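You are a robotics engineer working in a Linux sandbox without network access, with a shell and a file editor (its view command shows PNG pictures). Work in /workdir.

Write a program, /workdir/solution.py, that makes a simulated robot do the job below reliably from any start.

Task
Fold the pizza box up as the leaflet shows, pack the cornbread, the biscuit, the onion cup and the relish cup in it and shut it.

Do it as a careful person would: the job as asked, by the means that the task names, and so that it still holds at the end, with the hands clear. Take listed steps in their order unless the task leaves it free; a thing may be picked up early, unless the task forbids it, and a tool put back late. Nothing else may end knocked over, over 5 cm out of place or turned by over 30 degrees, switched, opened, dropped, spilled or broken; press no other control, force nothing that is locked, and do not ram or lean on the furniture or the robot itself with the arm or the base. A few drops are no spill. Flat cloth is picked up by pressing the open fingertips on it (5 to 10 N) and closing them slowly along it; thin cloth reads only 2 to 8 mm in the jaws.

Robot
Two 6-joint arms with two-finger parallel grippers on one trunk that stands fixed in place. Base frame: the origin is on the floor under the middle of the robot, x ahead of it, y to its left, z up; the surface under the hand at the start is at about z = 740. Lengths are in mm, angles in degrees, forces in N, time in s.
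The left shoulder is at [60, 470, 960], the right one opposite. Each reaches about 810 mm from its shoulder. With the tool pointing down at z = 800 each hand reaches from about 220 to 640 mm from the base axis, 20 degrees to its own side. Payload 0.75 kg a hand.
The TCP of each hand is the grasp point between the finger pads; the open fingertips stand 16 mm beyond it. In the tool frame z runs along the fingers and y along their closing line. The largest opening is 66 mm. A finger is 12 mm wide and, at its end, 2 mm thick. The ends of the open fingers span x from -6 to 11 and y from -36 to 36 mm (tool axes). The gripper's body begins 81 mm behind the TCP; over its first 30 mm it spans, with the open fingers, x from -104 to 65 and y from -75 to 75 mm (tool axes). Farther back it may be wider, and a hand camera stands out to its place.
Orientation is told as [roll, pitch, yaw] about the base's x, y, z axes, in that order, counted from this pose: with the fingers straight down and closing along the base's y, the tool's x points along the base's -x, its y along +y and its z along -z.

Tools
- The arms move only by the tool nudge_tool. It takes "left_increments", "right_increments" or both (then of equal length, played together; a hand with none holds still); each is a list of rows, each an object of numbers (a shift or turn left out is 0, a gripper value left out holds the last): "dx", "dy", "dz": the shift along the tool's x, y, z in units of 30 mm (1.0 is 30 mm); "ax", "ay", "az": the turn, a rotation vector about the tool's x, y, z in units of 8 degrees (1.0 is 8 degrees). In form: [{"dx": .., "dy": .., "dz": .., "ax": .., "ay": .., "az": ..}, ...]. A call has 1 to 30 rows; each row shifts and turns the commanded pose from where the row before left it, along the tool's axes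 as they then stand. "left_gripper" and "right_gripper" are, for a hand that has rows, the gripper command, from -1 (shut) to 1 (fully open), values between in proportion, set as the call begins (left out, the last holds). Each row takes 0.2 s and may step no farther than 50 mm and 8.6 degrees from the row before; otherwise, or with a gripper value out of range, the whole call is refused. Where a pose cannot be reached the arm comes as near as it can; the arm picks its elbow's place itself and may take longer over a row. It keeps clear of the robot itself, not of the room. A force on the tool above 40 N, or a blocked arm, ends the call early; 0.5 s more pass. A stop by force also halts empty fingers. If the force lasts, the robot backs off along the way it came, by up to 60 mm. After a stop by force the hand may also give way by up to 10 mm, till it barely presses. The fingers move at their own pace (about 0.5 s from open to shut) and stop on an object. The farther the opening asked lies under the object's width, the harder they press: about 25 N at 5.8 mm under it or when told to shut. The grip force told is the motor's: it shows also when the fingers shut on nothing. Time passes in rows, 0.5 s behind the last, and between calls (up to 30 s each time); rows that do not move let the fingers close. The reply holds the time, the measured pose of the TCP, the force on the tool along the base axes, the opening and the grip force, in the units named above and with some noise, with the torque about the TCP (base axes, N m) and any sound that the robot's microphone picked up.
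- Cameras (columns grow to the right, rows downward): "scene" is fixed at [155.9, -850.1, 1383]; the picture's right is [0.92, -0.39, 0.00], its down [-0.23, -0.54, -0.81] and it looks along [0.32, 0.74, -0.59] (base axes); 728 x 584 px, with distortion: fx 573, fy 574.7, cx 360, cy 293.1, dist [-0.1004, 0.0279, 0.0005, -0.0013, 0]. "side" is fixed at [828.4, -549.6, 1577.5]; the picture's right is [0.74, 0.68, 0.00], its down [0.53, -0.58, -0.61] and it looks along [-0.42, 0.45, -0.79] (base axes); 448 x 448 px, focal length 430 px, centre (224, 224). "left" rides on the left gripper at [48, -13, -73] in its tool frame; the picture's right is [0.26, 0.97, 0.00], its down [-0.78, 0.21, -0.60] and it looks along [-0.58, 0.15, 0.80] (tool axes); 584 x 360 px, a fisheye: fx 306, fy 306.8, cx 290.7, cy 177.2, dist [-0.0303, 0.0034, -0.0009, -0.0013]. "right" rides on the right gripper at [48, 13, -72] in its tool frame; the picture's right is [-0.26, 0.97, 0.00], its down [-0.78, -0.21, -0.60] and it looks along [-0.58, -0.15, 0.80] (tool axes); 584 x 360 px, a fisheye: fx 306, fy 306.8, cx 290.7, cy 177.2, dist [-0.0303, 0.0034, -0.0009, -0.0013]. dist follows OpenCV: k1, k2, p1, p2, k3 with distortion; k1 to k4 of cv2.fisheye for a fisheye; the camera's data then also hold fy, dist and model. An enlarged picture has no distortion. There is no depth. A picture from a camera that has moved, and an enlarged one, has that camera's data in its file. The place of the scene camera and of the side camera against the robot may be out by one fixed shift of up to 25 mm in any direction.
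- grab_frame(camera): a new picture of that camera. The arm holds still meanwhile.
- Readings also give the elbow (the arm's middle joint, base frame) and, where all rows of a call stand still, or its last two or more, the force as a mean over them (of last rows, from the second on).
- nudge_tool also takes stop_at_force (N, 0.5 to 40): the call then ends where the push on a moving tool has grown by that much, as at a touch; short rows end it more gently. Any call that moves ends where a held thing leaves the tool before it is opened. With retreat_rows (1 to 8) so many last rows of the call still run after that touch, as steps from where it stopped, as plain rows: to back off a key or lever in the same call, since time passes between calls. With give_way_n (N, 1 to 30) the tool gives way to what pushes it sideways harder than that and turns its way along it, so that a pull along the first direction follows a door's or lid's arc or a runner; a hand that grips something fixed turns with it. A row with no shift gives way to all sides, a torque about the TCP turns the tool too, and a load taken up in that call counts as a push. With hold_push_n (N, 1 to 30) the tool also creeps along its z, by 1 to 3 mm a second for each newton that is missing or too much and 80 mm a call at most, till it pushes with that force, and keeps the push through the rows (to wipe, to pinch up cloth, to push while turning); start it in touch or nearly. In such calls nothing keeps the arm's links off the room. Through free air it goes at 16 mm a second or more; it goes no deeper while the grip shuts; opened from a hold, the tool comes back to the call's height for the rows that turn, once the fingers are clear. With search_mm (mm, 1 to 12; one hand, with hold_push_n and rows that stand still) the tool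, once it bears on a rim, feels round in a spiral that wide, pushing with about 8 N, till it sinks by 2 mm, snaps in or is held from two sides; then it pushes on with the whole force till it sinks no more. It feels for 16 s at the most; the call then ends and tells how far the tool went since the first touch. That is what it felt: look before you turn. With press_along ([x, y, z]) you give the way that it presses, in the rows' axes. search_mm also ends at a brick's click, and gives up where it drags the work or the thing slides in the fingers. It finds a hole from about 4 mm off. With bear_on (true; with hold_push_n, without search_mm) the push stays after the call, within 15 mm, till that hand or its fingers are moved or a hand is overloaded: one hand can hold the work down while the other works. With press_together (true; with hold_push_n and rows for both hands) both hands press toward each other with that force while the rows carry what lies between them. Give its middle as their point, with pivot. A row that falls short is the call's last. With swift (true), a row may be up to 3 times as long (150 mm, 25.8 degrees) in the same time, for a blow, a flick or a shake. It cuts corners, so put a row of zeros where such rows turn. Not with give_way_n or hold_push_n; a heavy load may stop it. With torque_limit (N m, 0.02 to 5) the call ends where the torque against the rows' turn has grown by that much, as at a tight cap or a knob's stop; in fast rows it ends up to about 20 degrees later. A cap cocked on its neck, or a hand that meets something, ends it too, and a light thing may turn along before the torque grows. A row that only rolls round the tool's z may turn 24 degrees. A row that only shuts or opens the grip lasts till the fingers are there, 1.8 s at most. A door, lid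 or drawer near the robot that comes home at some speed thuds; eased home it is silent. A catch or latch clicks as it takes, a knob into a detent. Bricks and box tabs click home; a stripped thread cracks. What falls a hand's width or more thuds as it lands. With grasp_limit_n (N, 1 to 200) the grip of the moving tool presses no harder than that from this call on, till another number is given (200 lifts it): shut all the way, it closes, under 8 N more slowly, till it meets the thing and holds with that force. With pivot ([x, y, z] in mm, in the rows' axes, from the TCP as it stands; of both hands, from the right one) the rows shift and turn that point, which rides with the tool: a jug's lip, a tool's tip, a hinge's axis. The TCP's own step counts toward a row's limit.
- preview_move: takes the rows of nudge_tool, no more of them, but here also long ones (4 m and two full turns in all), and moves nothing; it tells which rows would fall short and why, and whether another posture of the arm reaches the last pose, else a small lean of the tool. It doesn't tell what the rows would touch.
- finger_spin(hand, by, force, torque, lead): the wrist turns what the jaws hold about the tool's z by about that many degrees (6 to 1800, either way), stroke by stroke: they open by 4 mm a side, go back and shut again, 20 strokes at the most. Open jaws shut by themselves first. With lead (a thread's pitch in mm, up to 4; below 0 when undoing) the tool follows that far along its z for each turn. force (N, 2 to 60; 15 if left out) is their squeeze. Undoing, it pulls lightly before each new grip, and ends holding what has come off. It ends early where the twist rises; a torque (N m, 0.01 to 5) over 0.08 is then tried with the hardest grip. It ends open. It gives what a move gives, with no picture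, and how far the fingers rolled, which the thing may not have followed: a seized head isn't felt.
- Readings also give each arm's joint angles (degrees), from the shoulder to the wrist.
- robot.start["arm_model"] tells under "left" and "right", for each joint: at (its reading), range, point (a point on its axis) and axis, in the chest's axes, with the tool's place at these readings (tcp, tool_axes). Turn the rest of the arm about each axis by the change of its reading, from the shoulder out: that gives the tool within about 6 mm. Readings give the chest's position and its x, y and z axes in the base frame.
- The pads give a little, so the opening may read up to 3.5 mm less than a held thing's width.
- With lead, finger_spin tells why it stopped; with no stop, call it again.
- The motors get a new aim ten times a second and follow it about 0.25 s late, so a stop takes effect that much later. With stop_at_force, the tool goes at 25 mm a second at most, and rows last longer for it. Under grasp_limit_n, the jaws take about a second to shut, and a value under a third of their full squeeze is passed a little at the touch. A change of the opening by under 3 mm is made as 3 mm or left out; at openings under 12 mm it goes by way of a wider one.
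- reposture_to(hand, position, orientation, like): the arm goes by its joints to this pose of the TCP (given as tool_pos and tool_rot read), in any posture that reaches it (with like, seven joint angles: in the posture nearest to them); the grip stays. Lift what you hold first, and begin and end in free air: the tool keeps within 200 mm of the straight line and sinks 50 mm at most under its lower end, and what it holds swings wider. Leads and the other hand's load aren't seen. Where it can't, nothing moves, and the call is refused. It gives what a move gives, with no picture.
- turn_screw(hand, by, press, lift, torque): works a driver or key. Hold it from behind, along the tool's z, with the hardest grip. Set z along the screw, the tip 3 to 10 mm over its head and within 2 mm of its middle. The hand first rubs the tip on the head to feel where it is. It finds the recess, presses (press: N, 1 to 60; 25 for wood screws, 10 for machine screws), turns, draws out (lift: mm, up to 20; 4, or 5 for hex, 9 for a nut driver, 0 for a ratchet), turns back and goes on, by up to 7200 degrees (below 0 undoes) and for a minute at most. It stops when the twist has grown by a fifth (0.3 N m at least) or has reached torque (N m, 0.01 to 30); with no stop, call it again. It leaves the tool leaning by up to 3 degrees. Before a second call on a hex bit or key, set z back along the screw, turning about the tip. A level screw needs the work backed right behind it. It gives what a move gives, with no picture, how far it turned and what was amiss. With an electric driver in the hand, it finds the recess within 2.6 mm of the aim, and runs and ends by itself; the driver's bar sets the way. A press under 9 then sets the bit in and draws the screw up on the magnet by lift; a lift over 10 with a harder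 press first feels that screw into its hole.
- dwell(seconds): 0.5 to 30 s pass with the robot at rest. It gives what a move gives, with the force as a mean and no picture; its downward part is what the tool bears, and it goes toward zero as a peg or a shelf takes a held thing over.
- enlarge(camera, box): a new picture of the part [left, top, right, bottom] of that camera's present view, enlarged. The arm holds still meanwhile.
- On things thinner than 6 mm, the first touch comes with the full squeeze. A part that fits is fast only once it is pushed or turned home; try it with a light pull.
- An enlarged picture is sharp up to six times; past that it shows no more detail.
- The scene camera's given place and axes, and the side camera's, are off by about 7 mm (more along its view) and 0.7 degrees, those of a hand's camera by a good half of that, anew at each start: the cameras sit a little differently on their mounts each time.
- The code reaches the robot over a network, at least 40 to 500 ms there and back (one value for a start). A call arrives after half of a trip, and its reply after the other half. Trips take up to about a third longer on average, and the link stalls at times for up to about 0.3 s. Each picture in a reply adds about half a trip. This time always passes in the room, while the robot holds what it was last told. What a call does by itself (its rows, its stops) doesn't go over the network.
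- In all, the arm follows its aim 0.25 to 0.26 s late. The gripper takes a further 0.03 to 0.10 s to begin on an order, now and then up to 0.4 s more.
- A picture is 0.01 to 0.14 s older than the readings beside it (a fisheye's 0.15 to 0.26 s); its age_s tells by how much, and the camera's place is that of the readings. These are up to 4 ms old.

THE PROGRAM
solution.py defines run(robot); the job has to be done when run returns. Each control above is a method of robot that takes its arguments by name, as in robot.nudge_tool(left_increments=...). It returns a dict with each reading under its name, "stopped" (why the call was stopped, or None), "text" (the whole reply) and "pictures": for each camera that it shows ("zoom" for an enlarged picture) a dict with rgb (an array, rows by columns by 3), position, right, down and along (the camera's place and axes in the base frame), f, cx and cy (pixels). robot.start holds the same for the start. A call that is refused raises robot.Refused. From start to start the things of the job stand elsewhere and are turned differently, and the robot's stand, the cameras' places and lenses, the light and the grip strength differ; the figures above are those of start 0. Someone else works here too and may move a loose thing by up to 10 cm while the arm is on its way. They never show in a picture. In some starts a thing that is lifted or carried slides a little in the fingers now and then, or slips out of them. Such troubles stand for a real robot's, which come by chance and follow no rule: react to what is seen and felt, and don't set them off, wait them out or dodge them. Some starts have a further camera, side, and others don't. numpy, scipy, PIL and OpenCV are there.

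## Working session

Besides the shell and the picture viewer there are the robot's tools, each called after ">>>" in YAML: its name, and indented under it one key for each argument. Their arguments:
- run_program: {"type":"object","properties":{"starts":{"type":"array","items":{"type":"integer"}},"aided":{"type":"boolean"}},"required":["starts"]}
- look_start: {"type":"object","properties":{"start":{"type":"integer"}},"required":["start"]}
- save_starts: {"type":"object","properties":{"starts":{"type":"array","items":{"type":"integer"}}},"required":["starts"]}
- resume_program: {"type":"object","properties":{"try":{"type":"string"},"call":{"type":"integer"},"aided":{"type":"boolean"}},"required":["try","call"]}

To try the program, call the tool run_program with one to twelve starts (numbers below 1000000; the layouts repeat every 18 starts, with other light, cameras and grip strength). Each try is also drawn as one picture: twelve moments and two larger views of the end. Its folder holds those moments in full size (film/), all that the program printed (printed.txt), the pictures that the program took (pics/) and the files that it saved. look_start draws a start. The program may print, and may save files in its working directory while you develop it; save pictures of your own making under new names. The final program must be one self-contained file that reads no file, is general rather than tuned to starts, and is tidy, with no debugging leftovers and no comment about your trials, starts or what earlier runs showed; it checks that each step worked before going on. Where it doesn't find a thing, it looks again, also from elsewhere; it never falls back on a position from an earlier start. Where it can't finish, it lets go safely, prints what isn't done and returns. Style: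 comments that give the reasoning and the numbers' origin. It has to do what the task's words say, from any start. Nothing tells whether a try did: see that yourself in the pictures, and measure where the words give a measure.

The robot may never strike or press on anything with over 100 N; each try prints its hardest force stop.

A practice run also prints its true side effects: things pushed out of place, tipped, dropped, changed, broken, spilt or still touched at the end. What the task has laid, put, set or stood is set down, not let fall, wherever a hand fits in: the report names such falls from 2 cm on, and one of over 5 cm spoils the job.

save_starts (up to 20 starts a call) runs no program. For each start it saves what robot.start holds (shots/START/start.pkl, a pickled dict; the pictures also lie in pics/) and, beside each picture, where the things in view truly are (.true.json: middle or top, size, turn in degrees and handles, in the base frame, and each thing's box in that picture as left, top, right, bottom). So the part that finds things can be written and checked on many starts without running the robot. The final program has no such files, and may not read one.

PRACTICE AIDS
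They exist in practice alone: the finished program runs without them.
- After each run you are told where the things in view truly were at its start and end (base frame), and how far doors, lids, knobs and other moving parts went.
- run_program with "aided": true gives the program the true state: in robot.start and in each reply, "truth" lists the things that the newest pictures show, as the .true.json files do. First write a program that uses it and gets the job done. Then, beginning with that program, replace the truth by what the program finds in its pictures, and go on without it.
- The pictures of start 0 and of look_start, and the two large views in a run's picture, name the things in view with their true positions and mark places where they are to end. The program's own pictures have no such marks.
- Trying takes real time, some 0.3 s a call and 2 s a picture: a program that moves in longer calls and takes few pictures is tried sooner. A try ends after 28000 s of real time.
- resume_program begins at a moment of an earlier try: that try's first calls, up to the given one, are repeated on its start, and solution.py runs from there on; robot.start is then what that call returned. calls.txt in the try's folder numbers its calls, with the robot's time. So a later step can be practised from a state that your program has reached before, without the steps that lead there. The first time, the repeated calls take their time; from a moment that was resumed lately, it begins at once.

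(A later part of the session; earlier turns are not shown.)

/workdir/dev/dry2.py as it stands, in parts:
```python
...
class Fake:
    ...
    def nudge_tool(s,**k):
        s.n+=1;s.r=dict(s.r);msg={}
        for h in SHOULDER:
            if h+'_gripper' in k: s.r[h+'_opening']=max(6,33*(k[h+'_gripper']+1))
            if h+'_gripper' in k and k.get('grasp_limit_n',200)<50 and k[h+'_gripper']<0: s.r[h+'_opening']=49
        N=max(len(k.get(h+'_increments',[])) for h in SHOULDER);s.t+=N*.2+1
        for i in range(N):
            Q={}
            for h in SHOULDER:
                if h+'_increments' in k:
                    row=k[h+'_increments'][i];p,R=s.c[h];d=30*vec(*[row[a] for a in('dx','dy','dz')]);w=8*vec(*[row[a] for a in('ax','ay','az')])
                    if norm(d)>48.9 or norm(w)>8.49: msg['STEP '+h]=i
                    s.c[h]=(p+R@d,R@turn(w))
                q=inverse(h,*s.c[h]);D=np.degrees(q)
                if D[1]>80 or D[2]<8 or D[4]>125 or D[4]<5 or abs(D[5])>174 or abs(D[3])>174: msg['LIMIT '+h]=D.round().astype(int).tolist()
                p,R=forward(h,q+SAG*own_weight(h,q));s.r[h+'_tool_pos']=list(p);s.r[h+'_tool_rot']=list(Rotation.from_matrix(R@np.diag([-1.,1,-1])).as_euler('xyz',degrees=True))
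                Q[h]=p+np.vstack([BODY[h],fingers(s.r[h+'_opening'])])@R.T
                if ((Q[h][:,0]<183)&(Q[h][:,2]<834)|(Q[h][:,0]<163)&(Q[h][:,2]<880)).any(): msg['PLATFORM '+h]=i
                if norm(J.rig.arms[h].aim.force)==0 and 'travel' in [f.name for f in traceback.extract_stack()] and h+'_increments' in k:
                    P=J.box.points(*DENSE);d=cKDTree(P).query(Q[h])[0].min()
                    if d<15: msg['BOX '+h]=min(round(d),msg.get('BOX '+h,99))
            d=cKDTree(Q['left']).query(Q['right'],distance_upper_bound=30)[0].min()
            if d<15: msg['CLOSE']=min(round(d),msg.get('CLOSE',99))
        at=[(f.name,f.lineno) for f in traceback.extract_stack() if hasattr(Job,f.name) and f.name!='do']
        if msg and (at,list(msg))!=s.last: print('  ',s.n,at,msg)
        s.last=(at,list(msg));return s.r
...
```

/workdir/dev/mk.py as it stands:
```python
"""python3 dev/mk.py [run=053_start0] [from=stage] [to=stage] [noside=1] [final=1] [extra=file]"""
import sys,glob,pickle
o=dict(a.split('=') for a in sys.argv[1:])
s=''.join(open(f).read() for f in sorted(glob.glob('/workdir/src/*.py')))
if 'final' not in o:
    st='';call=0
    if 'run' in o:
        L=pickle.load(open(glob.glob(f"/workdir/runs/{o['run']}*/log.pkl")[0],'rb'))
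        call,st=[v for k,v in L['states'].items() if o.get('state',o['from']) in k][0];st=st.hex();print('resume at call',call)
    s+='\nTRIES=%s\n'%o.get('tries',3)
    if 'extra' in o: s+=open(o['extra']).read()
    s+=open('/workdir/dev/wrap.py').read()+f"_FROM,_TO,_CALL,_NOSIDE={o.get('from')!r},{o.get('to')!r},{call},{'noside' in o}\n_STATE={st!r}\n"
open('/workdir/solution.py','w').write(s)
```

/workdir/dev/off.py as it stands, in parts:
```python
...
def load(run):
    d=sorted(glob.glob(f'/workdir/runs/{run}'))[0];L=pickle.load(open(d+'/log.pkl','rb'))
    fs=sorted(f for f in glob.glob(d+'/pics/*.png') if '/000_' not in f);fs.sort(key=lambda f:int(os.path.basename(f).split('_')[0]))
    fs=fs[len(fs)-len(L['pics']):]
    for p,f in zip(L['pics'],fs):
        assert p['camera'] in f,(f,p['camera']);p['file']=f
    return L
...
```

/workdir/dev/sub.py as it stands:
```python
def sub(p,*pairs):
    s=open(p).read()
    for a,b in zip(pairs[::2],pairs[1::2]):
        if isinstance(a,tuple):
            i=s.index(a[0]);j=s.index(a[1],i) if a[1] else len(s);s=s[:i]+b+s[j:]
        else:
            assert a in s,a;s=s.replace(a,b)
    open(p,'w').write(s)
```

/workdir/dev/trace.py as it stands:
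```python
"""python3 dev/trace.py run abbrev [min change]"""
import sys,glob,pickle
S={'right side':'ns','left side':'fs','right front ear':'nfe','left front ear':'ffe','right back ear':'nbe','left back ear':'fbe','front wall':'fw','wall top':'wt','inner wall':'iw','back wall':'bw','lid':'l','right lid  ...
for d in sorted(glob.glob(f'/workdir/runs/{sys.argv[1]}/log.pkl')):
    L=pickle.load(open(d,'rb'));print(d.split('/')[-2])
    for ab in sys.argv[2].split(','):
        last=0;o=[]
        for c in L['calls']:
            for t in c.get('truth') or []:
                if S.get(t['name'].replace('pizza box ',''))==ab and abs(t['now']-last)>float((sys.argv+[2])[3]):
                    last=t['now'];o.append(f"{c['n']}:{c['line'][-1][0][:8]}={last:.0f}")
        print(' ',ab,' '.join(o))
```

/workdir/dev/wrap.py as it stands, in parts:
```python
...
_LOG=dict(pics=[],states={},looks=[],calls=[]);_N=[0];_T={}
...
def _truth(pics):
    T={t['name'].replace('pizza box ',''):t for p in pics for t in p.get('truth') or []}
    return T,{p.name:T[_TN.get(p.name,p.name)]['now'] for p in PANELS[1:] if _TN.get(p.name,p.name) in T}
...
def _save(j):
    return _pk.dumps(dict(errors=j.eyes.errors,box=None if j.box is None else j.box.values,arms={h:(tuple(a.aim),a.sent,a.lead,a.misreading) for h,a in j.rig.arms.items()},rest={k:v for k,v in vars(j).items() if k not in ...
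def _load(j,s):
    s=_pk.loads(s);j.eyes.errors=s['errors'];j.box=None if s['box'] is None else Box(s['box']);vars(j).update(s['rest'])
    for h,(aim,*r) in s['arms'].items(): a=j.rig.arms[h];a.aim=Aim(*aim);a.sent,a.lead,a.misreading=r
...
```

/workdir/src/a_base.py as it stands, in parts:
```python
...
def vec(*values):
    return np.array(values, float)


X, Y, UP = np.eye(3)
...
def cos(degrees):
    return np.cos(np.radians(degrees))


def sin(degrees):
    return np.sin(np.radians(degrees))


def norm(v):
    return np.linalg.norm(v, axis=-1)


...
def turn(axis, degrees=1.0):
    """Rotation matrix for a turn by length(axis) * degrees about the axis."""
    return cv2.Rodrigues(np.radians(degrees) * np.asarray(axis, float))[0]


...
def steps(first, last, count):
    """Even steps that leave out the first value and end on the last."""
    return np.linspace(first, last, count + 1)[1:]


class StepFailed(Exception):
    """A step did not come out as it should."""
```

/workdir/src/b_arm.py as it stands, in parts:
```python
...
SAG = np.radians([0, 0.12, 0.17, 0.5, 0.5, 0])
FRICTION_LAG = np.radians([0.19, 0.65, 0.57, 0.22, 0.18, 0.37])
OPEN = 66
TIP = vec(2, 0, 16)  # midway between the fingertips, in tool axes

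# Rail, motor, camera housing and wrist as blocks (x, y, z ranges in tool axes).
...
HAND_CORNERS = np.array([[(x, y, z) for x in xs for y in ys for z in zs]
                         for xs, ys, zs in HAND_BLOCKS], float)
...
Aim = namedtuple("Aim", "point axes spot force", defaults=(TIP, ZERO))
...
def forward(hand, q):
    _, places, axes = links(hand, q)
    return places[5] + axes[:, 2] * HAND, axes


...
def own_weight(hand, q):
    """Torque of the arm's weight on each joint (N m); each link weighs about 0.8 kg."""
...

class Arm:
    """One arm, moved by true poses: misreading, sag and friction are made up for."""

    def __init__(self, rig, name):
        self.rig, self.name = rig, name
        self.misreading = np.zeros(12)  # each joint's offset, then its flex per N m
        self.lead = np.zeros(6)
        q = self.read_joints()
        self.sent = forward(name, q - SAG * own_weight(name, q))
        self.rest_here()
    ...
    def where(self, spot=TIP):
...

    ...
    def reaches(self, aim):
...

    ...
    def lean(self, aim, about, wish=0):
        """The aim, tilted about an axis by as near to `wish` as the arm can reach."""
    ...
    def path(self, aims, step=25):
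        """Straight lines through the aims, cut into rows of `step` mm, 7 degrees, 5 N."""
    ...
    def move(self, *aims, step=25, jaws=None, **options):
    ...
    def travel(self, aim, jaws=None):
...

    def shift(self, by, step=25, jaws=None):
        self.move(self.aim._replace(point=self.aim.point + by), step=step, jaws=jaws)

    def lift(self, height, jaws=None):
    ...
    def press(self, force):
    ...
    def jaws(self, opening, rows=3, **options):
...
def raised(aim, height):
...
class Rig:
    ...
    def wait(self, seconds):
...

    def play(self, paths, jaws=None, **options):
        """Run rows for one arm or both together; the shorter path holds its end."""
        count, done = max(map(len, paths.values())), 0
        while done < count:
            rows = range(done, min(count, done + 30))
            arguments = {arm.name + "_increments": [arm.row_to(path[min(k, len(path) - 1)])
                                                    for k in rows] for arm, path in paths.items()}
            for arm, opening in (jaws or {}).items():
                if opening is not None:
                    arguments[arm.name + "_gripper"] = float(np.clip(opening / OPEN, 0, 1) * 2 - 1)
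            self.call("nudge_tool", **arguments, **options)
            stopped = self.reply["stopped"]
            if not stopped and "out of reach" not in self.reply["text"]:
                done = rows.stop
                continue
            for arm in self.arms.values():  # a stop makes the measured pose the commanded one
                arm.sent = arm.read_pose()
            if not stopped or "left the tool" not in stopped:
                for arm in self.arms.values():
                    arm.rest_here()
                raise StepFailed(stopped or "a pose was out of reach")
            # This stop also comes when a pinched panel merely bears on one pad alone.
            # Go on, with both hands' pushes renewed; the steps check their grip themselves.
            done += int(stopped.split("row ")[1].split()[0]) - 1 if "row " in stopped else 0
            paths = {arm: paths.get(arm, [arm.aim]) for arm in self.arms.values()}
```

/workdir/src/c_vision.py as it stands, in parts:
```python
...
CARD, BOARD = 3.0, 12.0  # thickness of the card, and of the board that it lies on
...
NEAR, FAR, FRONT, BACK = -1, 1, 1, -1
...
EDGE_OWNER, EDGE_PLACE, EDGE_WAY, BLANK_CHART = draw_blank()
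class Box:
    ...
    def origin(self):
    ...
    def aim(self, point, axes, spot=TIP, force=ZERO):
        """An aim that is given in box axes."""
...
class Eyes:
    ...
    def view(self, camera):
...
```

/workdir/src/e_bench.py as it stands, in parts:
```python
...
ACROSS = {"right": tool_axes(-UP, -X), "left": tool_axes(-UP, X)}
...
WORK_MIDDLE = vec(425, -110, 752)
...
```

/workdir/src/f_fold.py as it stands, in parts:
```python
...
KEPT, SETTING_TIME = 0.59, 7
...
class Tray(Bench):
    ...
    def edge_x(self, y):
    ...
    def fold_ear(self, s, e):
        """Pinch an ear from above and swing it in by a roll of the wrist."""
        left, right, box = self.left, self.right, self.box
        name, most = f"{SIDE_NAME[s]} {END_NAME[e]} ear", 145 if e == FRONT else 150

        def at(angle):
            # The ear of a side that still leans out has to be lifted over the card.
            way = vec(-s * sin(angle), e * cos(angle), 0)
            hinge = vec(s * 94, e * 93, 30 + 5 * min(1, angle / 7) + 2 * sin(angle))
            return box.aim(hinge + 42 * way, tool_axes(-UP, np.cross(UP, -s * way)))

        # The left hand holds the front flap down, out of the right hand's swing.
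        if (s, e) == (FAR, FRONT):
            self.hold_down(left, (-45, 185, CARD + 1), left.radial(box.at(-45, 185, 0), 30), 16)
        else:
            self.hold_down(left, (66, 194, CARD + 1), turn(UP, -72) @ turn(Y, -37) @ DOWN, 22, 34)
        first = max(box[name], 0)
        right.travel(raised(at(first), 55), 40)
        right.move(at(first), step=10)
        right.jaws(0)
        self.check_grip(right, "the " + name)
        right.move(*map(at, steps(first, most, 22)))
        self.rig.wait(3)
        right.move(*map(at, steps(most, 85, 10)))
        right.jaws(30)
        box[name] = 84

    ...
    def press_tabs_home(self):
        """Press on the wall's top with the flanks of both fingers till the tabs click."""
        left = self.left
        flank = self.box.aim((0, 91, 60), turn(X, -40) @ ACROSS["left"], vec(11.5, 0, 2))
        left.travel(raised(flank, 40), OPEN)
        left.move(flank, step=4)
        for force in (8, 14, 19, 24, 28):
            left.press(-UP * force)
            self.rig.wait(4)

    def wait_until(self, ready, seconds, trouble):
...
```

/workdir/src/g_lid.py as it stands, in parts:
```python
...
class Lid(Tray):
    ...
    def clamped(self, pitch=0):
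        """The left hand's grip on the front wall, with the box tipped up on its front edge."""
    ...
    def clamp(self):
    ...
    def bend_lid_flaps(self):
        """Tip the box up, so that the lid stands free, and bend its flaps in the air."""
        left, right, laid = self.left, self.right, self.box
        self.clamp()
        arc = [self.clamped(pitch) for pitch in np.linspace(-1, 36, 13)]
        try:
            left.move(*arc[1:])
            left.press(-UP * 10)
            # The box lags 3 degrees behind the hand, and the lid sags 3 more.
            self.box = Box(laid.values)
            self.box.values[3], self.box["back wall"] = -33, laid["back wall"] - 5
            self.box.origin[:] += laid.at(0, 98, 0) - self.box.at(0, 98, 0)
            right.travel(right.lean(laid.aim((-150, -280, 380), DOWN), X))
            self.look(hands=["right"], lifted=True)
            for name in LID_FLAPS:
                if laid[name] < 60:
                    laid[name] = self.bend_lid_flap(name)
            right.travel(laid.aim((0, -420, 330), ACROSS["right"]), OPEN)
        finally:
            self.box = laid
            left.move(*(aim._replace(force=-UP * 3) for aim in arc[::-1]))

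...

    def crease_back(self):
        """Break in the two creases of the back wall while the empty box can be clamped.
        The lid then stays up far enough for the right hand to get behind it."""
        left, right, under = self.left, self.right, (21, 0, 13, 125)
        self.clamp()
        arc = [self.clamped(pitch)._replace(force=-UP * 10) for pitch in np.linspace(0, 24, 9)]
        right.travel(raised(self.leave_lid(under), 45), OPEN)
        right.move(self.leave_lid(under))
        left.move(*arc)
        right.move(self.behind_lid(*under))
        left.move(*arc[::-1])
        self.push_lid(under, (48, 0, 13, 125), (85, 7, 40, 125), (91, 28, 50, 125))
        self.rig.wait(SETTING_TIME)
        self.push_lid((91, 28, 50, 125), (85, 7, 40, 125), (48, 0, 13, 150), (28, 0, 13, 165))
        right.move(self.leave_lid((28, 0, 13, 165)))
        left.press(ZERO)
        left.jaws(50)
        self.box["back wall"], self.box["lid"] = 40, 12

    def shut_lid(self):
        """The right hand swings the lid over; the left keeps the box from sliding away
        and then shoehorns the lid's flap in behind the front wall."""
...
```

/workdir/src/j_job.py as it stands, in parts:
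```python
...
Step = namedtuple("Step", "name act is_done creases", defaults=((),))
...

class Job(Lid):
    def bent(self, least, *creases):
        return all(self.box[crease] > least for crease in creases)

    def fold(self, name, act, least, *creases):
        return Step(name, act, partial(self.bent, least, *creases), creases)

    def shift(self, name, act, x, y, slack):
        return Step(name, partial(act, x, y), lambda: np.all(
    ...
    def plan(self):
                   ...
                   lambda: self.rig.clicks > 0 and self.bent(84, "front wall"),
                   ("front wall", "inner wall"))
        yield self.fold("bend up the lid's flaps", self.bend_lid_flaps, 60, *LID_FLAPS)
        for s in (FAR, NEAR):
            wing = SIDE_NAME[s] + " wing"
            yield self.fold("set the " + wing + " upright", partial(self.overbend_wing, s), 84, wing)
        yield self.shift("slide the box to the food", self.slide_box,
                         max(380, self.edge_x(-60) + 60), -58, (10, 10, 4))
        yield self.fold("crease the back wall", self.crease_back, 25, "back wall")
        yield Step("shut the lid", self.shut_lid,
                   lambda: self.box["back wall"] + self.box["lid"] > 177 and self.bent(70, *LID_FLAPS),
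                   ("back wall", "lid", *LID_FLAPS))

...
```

View /workdir/pics/t.png

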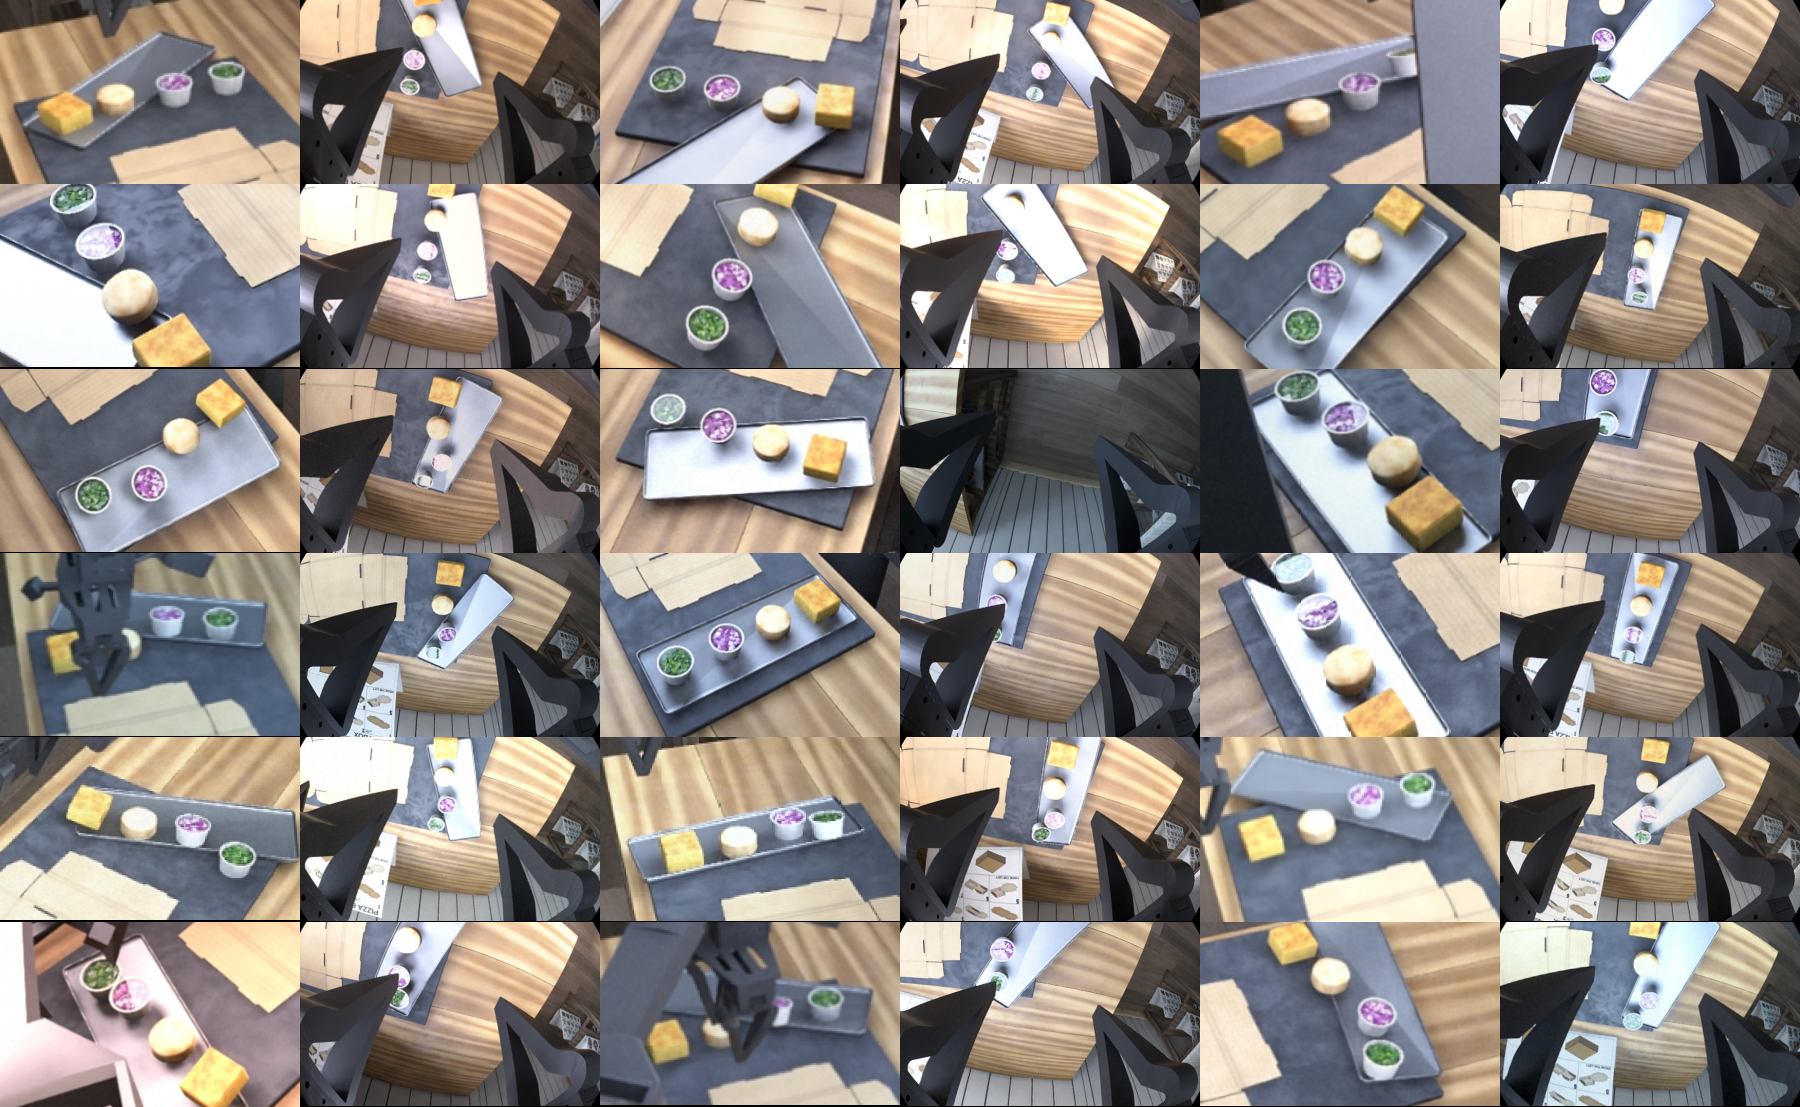

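```bash
cd /workdir && python3 - <<'EOF'
import pickle,glob,numpy as np
for d in sorted(glob.glob('runs/058*/log.pkl')):
    L=pickle.load(open(d,'rb'));o=[]
    for c in L['calls']:
        if c['line'][-1][0]=='press_tabs_home' and not c['moved']:
            T={t['name'][10:]:t for t in c['truth'] or []}
            o.append(f"F{c['left_contact_force'][2]:.0f} z{c['at']['left'][2]-c['box'][2]:.1f} wt{T.get('wall top',{}).get('now',0):.0f}")
    print(d[5:16],' | '.join(o), [ (c['n'],c['line'][-1][0]) for c in L['calls'] if 'click' in c['text'].split('heard')[-1] and 'heard' in c['text']])
EOF
python3 dev/trace.py '058_start*' wt 2 | cut -c1-900 | sed 's/.*roll_inn=[0-9]* //'
```

```text
058_start1/ F10 z53.8 wt80 | F15 z53.8 wt80 | F18 z53.9 wt81 | F22 z53.7 wt84 | F24 z53.6 wt87 [(305, 'press_tabs_home')]
058_start11 F7 z53.2 wt79 | F14 z53.2 wt81 | F18 z53.2 wt81 | F23 z52.9 wt85 | F26 z52.5 wt90 [(324, 'press_tabs_home')]
058_start12 F10 z53.4 wt80 | F16 z53.3 wt80 | F19 z53.1 wt83 | F23 z53.1 wt86 | F26 z52.2 wt91 [(320, 'press_tabs_home')]
058_start15 F2 z54.1 wt74 | F7 z53.5 wt80 | F13 z53.4 wt80 | F18 z53.3 wt81 | F20 z53.2 wt83 [(321, 'press_tabs_home')]
058_start4/ F10 z54.9 wt80 | F15 z55.0 wt80 | F18 z54.6 wt81 | F22 z54.0 wt85 | F26 z53.6 wt91 [(394, 'press_tabs_home')]
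058_start7/ F9 z55.5 wt80 | F15 z55.4 wt80 | F18 z55.0 wt82 | F19 z54.9 wt84 | F25 z54.4 wt88 [(321, 'press_tabs_home')]
058_start1
304:press_ta=77 305:press_ta=80 311:press_ta=84 313:press_ta=87 314:stand_ba=91 422:overbend=88 485:push_lid=86 486:shut_lid=83 487:shut_lid=76 513:shut_lid=74
058_start11
323:press_ta=79 328:press_ta=82 329:press_ta=85 331:press_ta=90 332:stand_ba=92 440:overbend=89 503:push_lid=86 504:shut_lid=83 505:shut_lid=76 531:shut_lid=74
058_start12
319:press_ta=80 324:press_ta=83 326:press_ta=86 328:press_ta=91 329:stand_ba=93 406:overbend=91 477:crease_b=88 502:shut_lid=78 528:shut_lid=76
058_start15
320:press_ta=80 326:press_ta=83 327:stand_ba=86 329:stand_ba=88 404:overbend=86 475:crease_b=84
058_start4
391:press_ta=76 394:press_ta=80 400:press_ta=85 402:press_ta=91 403:stand_ba=93 480:overbend=90 551:crease_b=88 576:shut_lid=78 615:shut_lid=75
058_start7
320:press_ta=78 321:press_ta=80 327:press_ta=84 329:press_ta=88 330:stand_ba=92 331:stand_ba=94 407:overbend=91 478:crease_b=88 502:shut_lid=85 503:shut_lid=78 555:shut_lid=76
```

```bash
cd /workdir && cat > /tmp/ed.py <<'EOF'
import sys;sys.path.insert(0,'dev')
from sub import sub
sub('src/f_fold.py',
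"""        right.move(*map(at, steps(first, most, 22)))
        self.rig.wait(3)
""","""        right.move(*map(at, steps(first, most, 22)))
        self.rig.wait(3 if e == FRONT else SETTING_TIME)
""",
"""        for force in (8, 14, 19, 24, 28):
            left.press(-UP * force)
            self.rig.wait(4)
""","""        for force in (10, 18, 25, 29):
            left.press(-UP * force)
            self.rig.wait(4)
""")
sub('src/g_lid.py',
"""    def crease_back(self):
""","""    def tuck_back_ears(self):
        \"\"\"An ear that sticks out over the back wall's crease would jam that wall.  The
        open fingers span the gap between the ears and push both in with their flanks.\"\"\"
        def at(y, z):
            return self.box.aim((0, y, z), turn(X, 15) @ ACROSS["right"])

        self.right.travel(at(-130, 90), OPEN)
        self.right.move(at(-130, 18), step=10)
        self.right.move(at(-74, 18), at(-74, 18), at(-105, 18), step=4)
        self.right.move(at(-130, 110))

    def crease_back(self):
""",
"""        self.clamp()
        arc = [self.clamped(pitch)._replace""","""        self.clamp()
        self.tuck_back_ears()
        arc = [self.clamped(pitch)._replace""",
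"""        self.box["back wall"], self.box["lid"] = 40, 12
""","""        self.box["back wall"], self.box["lid"] = 40, 12
        left.lift(70)
        self.press_tabs_home()  # all the clamping lets the inner wall ride up a little
""")
sub('src/b_arm.py',
"""    def play(self, paths, jaws=None, **options):
        \"\"\"Run rows for one arm or both together; the shorter path holds its end.\"\"\"""",
"""    def play(self, paths, jaws=None, check=None, **options):
        \"\"\"Run rows for one arm or both together; the shorter path holds its end.
        `check` is called when the robot reports that a held thing has left the hand.\"\"\"""",
"""            # This stop also comes when a pinched panel merely bears on one pad alone.
            # Go on, with both hands' pushes renewed; the steps check their grip themselves.
""","""            # This stop also comes when a pinched panel merely bears on one pad alone.
            # Then go on, with both hands' pushes renewed.
            if check:
                check()
""",
"""    def shift(self, by, step=25, jaws=None):""","""    def home_in(self, aim, step):
        \"\"\"Move to the aim, and make up for what the readings then show to be missing.\"\"\"
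        self.move(aim, step=step)
        miss = aim.point - self.where(aim.spot)
        if norm(miss) > 9:
            raise StepFailed(f"something is in the {self.name} hand's way")
        if norm(miss) > 1.5:
            self.move(aim._replace(point=aim.point + miss))

    def shift(self, by, step=25, jaws=None):""")
EOF
python3 /tmp/ed.py; cat dev/body.py; grep -l "left the tool" runs/058*/printed.txt | head -1 | xargs grep "left the tool" | head -3
```

```text
import numpy as np
def blk(x0,x1,y0,y1,z0,z1,s=9):
    g=np.stack(np.meshgrid(*[np.linspace(a,b,max(2,int(abs(b-a)/s)+1)) for a,b in((x0,x1),(y0,y1),(z0,z1))],indexing='ij'),-1)
    m=np.ones(g.shape[:3],bool);m[1:-1,1:-1,1:-1]=0;return g[m]
def body(h):
    c=13 if h=='right' else -13
    return np.vstack([blk(-20,20,-75,75,-72,-102),blk(-25,35,-30,30,-100,-140),blk(-108,-60,-22,22,-94,-140),blk(-60,-25,-12,12,-115,-135),blk(40,64,c-10,c+10,-68,-92),blk(-25,25,-28,28,-140,-220)])
def fingers(w):
    o=[]
    for d in np.arange(0,84,6):
        hw=min(5+.325*d,28);y0=.096*d;y1=min(1.7+.445*d,27)
        o+=[[2+x,sg*(w/2+y),16-d] for x in np.linspace(-hw,hw,5) for y in(y0,y1) for sg in(1,-1)]
    return np.array(o)
  !! 303 stopped in row 6 (left hand): the held thing left the tool; the commanded pose is now the measured one []
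```

```bash
cd /workdir && cat > src/d_food.py <<'EOF'


# -------------------------------------------------------------------- food

# Sizes as measured in the pictures.  The slots (box axes) leave room for the fingers
# between the foods, and for the lid's flaps along the walls.
Food = namedtuple("Food", "name length width height is_round slot")
FOODS = (Food("cornbread", 55, 50, 28, False, (-34, -40)),
         Food("biscuit", 52, 52, 27, True, (33, -40)),
         Food("onion cup", 49, 49, 28, True, (-33, 28)),
         Food("relish cup", 49, 49, 28, True, (33, 28)))


def top_rim(food):
    """Points round the food's top, from its middle, and the way out at each."""
    angles = np.arange(3.75, 360, 7.5)
    out = np.c_[cos(angles), sin(angles), 0 * angles]
    half = vec(food.width, food.length, 0) / 2
    if food.is_round:
        return out * half, out
    square = out / np.abs(out).max(1)[:, None]
    return square * half, np.trunc(square * 1.001)


def find_food(food, views, near=None):
    return None
EOF
cat > src/h_pack.py <<'EOF'


# ------------------------------------------------------------------ packing

GENTLE = 3.5  # soft food dents from 7 N on, and the grip overshoots a little at the touch
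CARRY = 68  # takes a food from the board over the front wall with a centimetre to spare
# Where the left hand overlooks its side of the table from, counted from WORK_MIDDLE.
SURVEY = (-40, 200, 190), (50, 330, 170), (-30, 430, 170), (30, 540, 190)


class Packer(Lid):
    """Packs the food with the left hand.  A food's place is its top's middle and its yaw."""

    def __init__(self, robot):
        super().__init__(robot)
        self.places = {}

    def food_views(self, cameras):
        self.rig.wait(0.5)
        return [self.eyes.view(camera) for camera in ("left", *cameras)]

    def survey(self):
        """Seek all four foods, in the box and out of it."""
        views = []
        for place in SURVEY:
            self.left.travel(self.left.lean(Aim(WORK_MIDDLE + place, ACROSS["left"]), X, 18), OPEN)
            views += self.food_views(self.rig.fixed_cameras if place is SURVEY[-1] else ())
        places = {food: find_food(food, views) for food in FOODS}
        self.places = {food: place for food, place in places.items() if place is not None}

    def find_again(self, food, near):
        place = find_food(food, self.food_views(self.rig.fixed_cameras), near)
        if place is None:
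            raise StepFailed(f"the {food.name} is not where it was")
        return place

    def plan_grip(self, food, place):
        """Aims for taking the food and for putting it down, with one tilt, so that it
        stays level.  Of those in reach, the one with most room round the fingers."""
        things = np.vstack([self.box.points(EDGE_OWNER, EDGE_PLACE)] + [
            at[:3] + top_rim(other)[0] @ turn(UP, at[3]).T
            for other, at in self.places.items() if other != food])
        yaws = np.arange(-90, 121, 10) if food.is_round else place[3] + np.arange(-180, 181, 90)
        options = []
        for yaw in yaws:
            lengthwise = not food.is_round and abs(sin(yaw - place[3])) > 0.5
            for tilt in range(0, 45, 4):
                axes = turn(X, -tilt) @ ACROSS["left"]
                take = Aim(place[:3] - UP * 9, turn(UP, yaw) @ axes, PADS)
                put = self.box.aim((*food.slot, CARD + food.height - 9), axes, PADS)
                if all(self.left.reaches(raised(aim, z)) for aim in (take, put) for z in (0, CARRY)):
                    merit = min(room(take, things), 12) - tilt / 8 - abs(yaw) / 30 - 3 * lengthwise
                    options.append((merit, take, put))
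        if not options:
            raise StepFailed(f"the {food.name} is out of reach")
        return max(options, key=lambda option: option[0])[1:]

    def reach_for(self, food):
        """Go down round the food once it is seen from just above to be still there."""
        if food not in self.places:
            self.survey()
        if food not in self.places:
            raise StepFailed(f"the {food.name} is nowhere to be seen")
        place = self.places.pop(food)
        for _ in range(3):
            take, put = self.plan_grip(food, place)
            self.left.travel(raised(take, CARRY + 10), OPEN)
            self.left.move(raised(take, 36), step=15)
            miss = self.find_again(food, place) - place
            place = place + miss
            if norm(miss[:2]) < 10 and abs(miss[3]) < 10:
                take = Aim(take.point + miss[:3], turn(UP, miss[3]) @ take.axes, PADS)
                self.left.move(raised(take, 24), step=6)
                self.left.home_in(take, 8)
                return take, put
        raise StepFailed(f"the {food.name} does not keep its place")

    def holds(self, food):
        return self.left.opening > food.width - 12

    def pack(self, food):
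        left = self.left

        def check():
            self.rig.wait(0.5)
            if not self.holds(food):
                raise StepFailed(f"the {food.name} is not in the hand")

        take, put = self.reach_for(food)
        left.jaws(0, 8, grasp_limit_n=GENTLE)
        height = self.box.origin[2] + CARRY + food.height - 9
        over = [raised(aim, height - aim.point[2]) for aim in (take, put)]
        try:
            check()
            left.move(*over, raised(put, 20), check=check)
            left.move(put, step=6, check=check)
            check()
        except StepFailed:
            if self.holds(food):
                left.move(raised(left.aim, height - left.aim.point[2]), over[0], take, step=15)
            raise
        finally:
            left.jaws(max(food.width, left.opening + 2) + 8, 5)
            left.move(raised(left.aim, 45), step=12, grasp_limit_n=200)
        self.places[food] = self.find_again(food, np.r_[put.point + UP * 9, self.box.values[5]])

    def is_packed(self, food):
        if food not in self.places:
            return False
        off = self.places[food][:3] - self.box.at(*food.slot, CARD + food.height)
        return norm(off[:2]) < 15 and abs(off[2]) < 7
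EOF
cat > /tmp/ed.py <<'EOF'
import sys;sys.path.insert(0,'dev')
from sub import sub
sub('src/b_arm.py',
"""TIP = vec(2, 0, 16)  # midway between the fingertips, in tool axes
""","""TIP, PADS = vec(2, 0, 16), vec(2, 0, 11)  # between the fingertips and the pads, in tool axes
""",
"""class Arm:
""",'''def room(aim, points):
    """About how far the open hand at this aim keeps from the nearest of the points."""
    points = (points - aim.point) @ aim.axes + aim.spot
    x, y, z = (points - TIP).T
    y = np.abs(y) - OPEN / 2
    fingers = np.max([z, -z - 80, np.abs(x) - 5 + 0.325 * z, -y - 0.096 * z, y - 2 + 0.445 * z], 0)
    low, high = HAND_CORNERS.min(1)[:, None], HAND_CORNERS.max(1)[:, None]
    return min(fingers.min(), np.maximum(low - points, points - high).max(-1).min())


class Arm:
''')
sub('src/j_job.py',"class Job(Lid):","class Job(Packer):",
"""self.crease_back, 25, "back wall")
""","""self.crease_back, 25, "back wall")
        for food in FOODS:
            yield Step("pack the " + food.name, partial(self.pack, food), partial(self.is_packed, food))
""")
sub('dev/wrap.py',"rest={k:v for k,v in vars(j).items() if k not in('rig','left','right','eyes','box')}","places={f.name:p for f,p in j.places.items()},rest={k:v for k,v in vars(j).items() if k not in('rig','left','right','eyes','box','places')}",
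"vars(j).update(s['rest'])","vars(j).update(s['rest']);j.places={f:s['places'][f.name] for f in FOODS if f.name in s.get('places',{})}")
EOF
python3 /tmp/ed.py
cat > dev/dryfood.py <<'EOF'
def find_food(food,views,near=None):
    t=T[food.name];return near if near is not None else vec(*t['centre'][:2],t['centre'][2]+14,0 if food.is_round else t['yaw']+90)
Job.food_views=lambda *a:[]
_pg=Job.plan_grip
def pg(s,f,p):
    a,b=_pg(s,f,p)
    if os.environ.get('V'): print('   ',f.name,'tilt',round(np.degrees(np.arccos(-a.axes[2,2]))),'yaw',round(np.degrees(np.arctan2(a.axes[1,1],a.axes[0,1]))))
    return a,b
Job.plan_grip=pg
EOF
V=1 python3 dev/dry2.py 0 4 11 13 15
```

```text
layout 0
   37 [('place_and_roll', 24), ('roll', 80)] {'PLATFORM left': 6}
   49 [('place_and_roll', 24), ('roll', 91)] {'PLATFORM left': 3}
   50 [('place_and_roll', 24), ('roll', 92)] {'PLATFORM left': 2}
   148 [('fold_ear', 158)] {'CLOSE': 14}
    cornbread tilt 16 yaw -68
Trouble (pack the cornbread): something is in the left hand's way
FAIL pack the cornbread could not pack the cornbread
    biscuit tilt 28 yaw 0
Trouble (pack the biscuit): something is in the left hand's way
FAIL pack the biscuit could not pack the biscuit
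    onion cup tilt 0 yaw 0
Trouble (pack the onion cup): something is in the left hand's way
FAIL pack the onion cup could not pack the onion cup
    relish cup tilt 12 yaw 0
Trouble (pack the relish cup): something is in the left hand's way
FAIL pack the relish cup could not pack the relish cup
calls 425 time 1141
layout 4
   37 [('place_and_roll', 24), ('roll', 80)] {'PLATFORM left': 6}
   49 [('place_and_roll', 24), ('roll', 91)] {'PLATFORM left': 3}
   50 [('place_and_roll', 24), ('roll', 92)] {'PLATFORM left': 2}
   148 [('fold_ear', 158)] {'CLOSE': 14}
   342 [('crease_back', 145), ('tuck_back_ears', 137)] {'CLOSE': 14}
    cornbread tilt 16 yaw 4
Trouble (pack the cornbread): something is in the left hand's way
FAIL pack the cornbread could not pack the cornbread
    biscuit tilt 32 yaw 0
Trouble (pack the biscuit): something is in the left hand's way
FAIL pack the biscuit could not pack the biscuit
    onion cup tilt 0 yaw 0
Trouble (pack the onion cup): something is in the left hand's way
FAIL pack the onion cup could not pack the onion cup
    relish cup tilt 20 yaw 20
Trouble (pack the relish cup): something is in the left hand's way
FAIL pack the relish cup could not pack the relish cup
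calls 425 time 1143
layout 11
   38 [('place_and_roll', 24), ('roll', 80)] {'PLATFORM left': 6}
   50 [('place_and_roll', 24), ('roll', 91)] {'PLATFORM left': 3}
   51 [('place_and_roll', 24), ('roll', 92)] {'PLATFORM left': 2}
   149 [('fold_ear', 158)] {'CLOSE': 14}
   343 [('crease_back', 145), ('tuck_back_ears', 137)] {'CLOSE': 14}
    cornbread tilt 16 yaw 2
Trouble (pack the cornbread): something is in the left hand's way
FAIL pack the cornbread could not pack the cornbread
    biscuit tilt 32 yaw 0
Trouble (pack the biscuit): something is in the left hand's way
FAIL pack the biscuit could not pack the biscuit
    onion cup tilt 0 yaw 0
Trouble (pack the onion cup): something is in the left hand's way
FAIL pack the onion cup could not pack the onion cup
    relish cup tilt 12 yaw 0
Trouble (pack the relish cup): something is in the left hand's way
FAIL pack the relish cup could not pack the relish cup
calls 426 time 1149
layout 13
   37 [('place_and_roll', 24), ('roll', 80)] {'PLATFORM left': 6}
   49 [('place_and_roll', 24), ('roll', 91)] {'PLATFORM left': 3}
   50 [('place_and_roll', 24), ('roll', 92)] {'PLATFORM left': 2}
   148 [('fold_ear', 158)] {'CLOSE': 14}
    cornbread tilt 16 yaw 3
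Trouble (pack the cornbread): something is in the left hand's way
FAIL pack the cornbread could not pack the cornbread
    biscuit tilt 28 yaw 10
Trouble (pack the biscuit): something is in the left hand's way
FAIL pack the biscuit could not pack the biscuit
    onion cup tilt 0 yaw 40
Trouble (pack the onion cup): something is in the left hand's way
FAIL pack the onion cup could not pack the onion cup
    relish cup tilt 12 yaw 0
Trouble (pack the relish cup): something is in the left hand's way
FAIL pack the relish cup could not pack the relish cup
calls 425 time 1141
layout 15
   37 [('place_and_roll', 24), ('roll', 80)] {'PLATFORM left': 6}
   49 [('place_and_roll', 24), ('roll', 91)] {'PLATFORM left': 3}
   50 [('place_and_roll', 24), ('roll', 92)] {'PLATFORM left': 2}
   148 [('fold_ear', 158)] {'CLOSE': 14}
    cornbread tilt 16 yaw 7
Trouble (pack the cornbread): something is in the left hand's way
FAIL pack the cornbread could not pack the cornbread
    biscuit tilt 28 yaw 20
    onion cup tilt 0 yaw -60
    relish cup tilt 12 yaw 0
calls 449 time 1192
```

```bash
cd /workdir && cat > /tmp/ed.py <<'EOF'
import sys;sys.path.insert(0,'dev')
from sub import sub
sub('dev/dry2.py',"p,R=forward(h,q+SAG*own_weight(h,q));","s.q[h]=np.clip(s.q.get(h,q),q-FRICTION_LAG,q+FRICTION_LAG);p,R=forward(h,s.q[h]+SAG*own_weight(h,q));","s.c={};","s.c={};s.q={};")
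sub('src/g_lid.py','turn(X, 15) @ ACROSS["right"])','turn(X, 20) @ ACROSS["right"])')
sub('src/h_pack.py','things), 12)','things), 10)')
EOF
python3 /tmp/ed.py
cat > dev/x_quick.py <<'EOF'
def _plan(self):
    yield Step("find the blank", self.calibrate, lambda: self.board_edge is not None)
    self.look=lambda *a,**k:None
    self.box.values[[0,1,5]]=max(380,self.edge_x(-60)+75),-58,0
    for food in FOODS:
        yield Step("pack the " + food.name, partial(self.pack, food), partial(self.is_packed, food))
    self.survey()
Job.plan=_plan
EOF
cat > dev/x_truthfood.py <<'EOF'
def find_food(food,views,near=None):
    t=_truth(_LOG['pics'][-len(views):])[0].get(food.name)
    if t is None: return None
    p=vec(*t['centre'][:2],t['centre'][2]+14,0 if food.is_round else t['yaw']%180-90)
    p[:3]+=_OFF
    if near is not None: print('   ',food.name,p-near,'tilt',t['tilt'])
    return None if near is not None and norm((p-near)[:3])>25 else p
_OFF=np.zeros(3);_cal=Job.calibrate
def _c2(self):
    _cal(self);_OFF[:]=self.box.origin-vec(*_truth(_LOG['pics'][-2:])[0]['pizza box']['centre'][:2],752);print('gauge',_OFF)
Job.calibrate=_c2
EOF
cat dev/x_quick.py dev/x_truthfood.py > /tmp/x.py; python3 dev/dry2.py 4 12 17 && python3 dev/mk.py extra=/tmp/x.py
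```

```text
layout 4
   148 [('fold_ear', 158)] {'CLOSE': 9}
calls 453 time 1200
layout 12
   39 [('place_and_roll', 24), ('roll', 82)] {'PLATFORM left': 5}
   148 [('fold_ear', 158)] {'CLOSE': 9}
calls 453 time 1202
layout 17
   148 [('fold_ear', 158)] {'CLOSE': 9}
calls 453 time 1196
```

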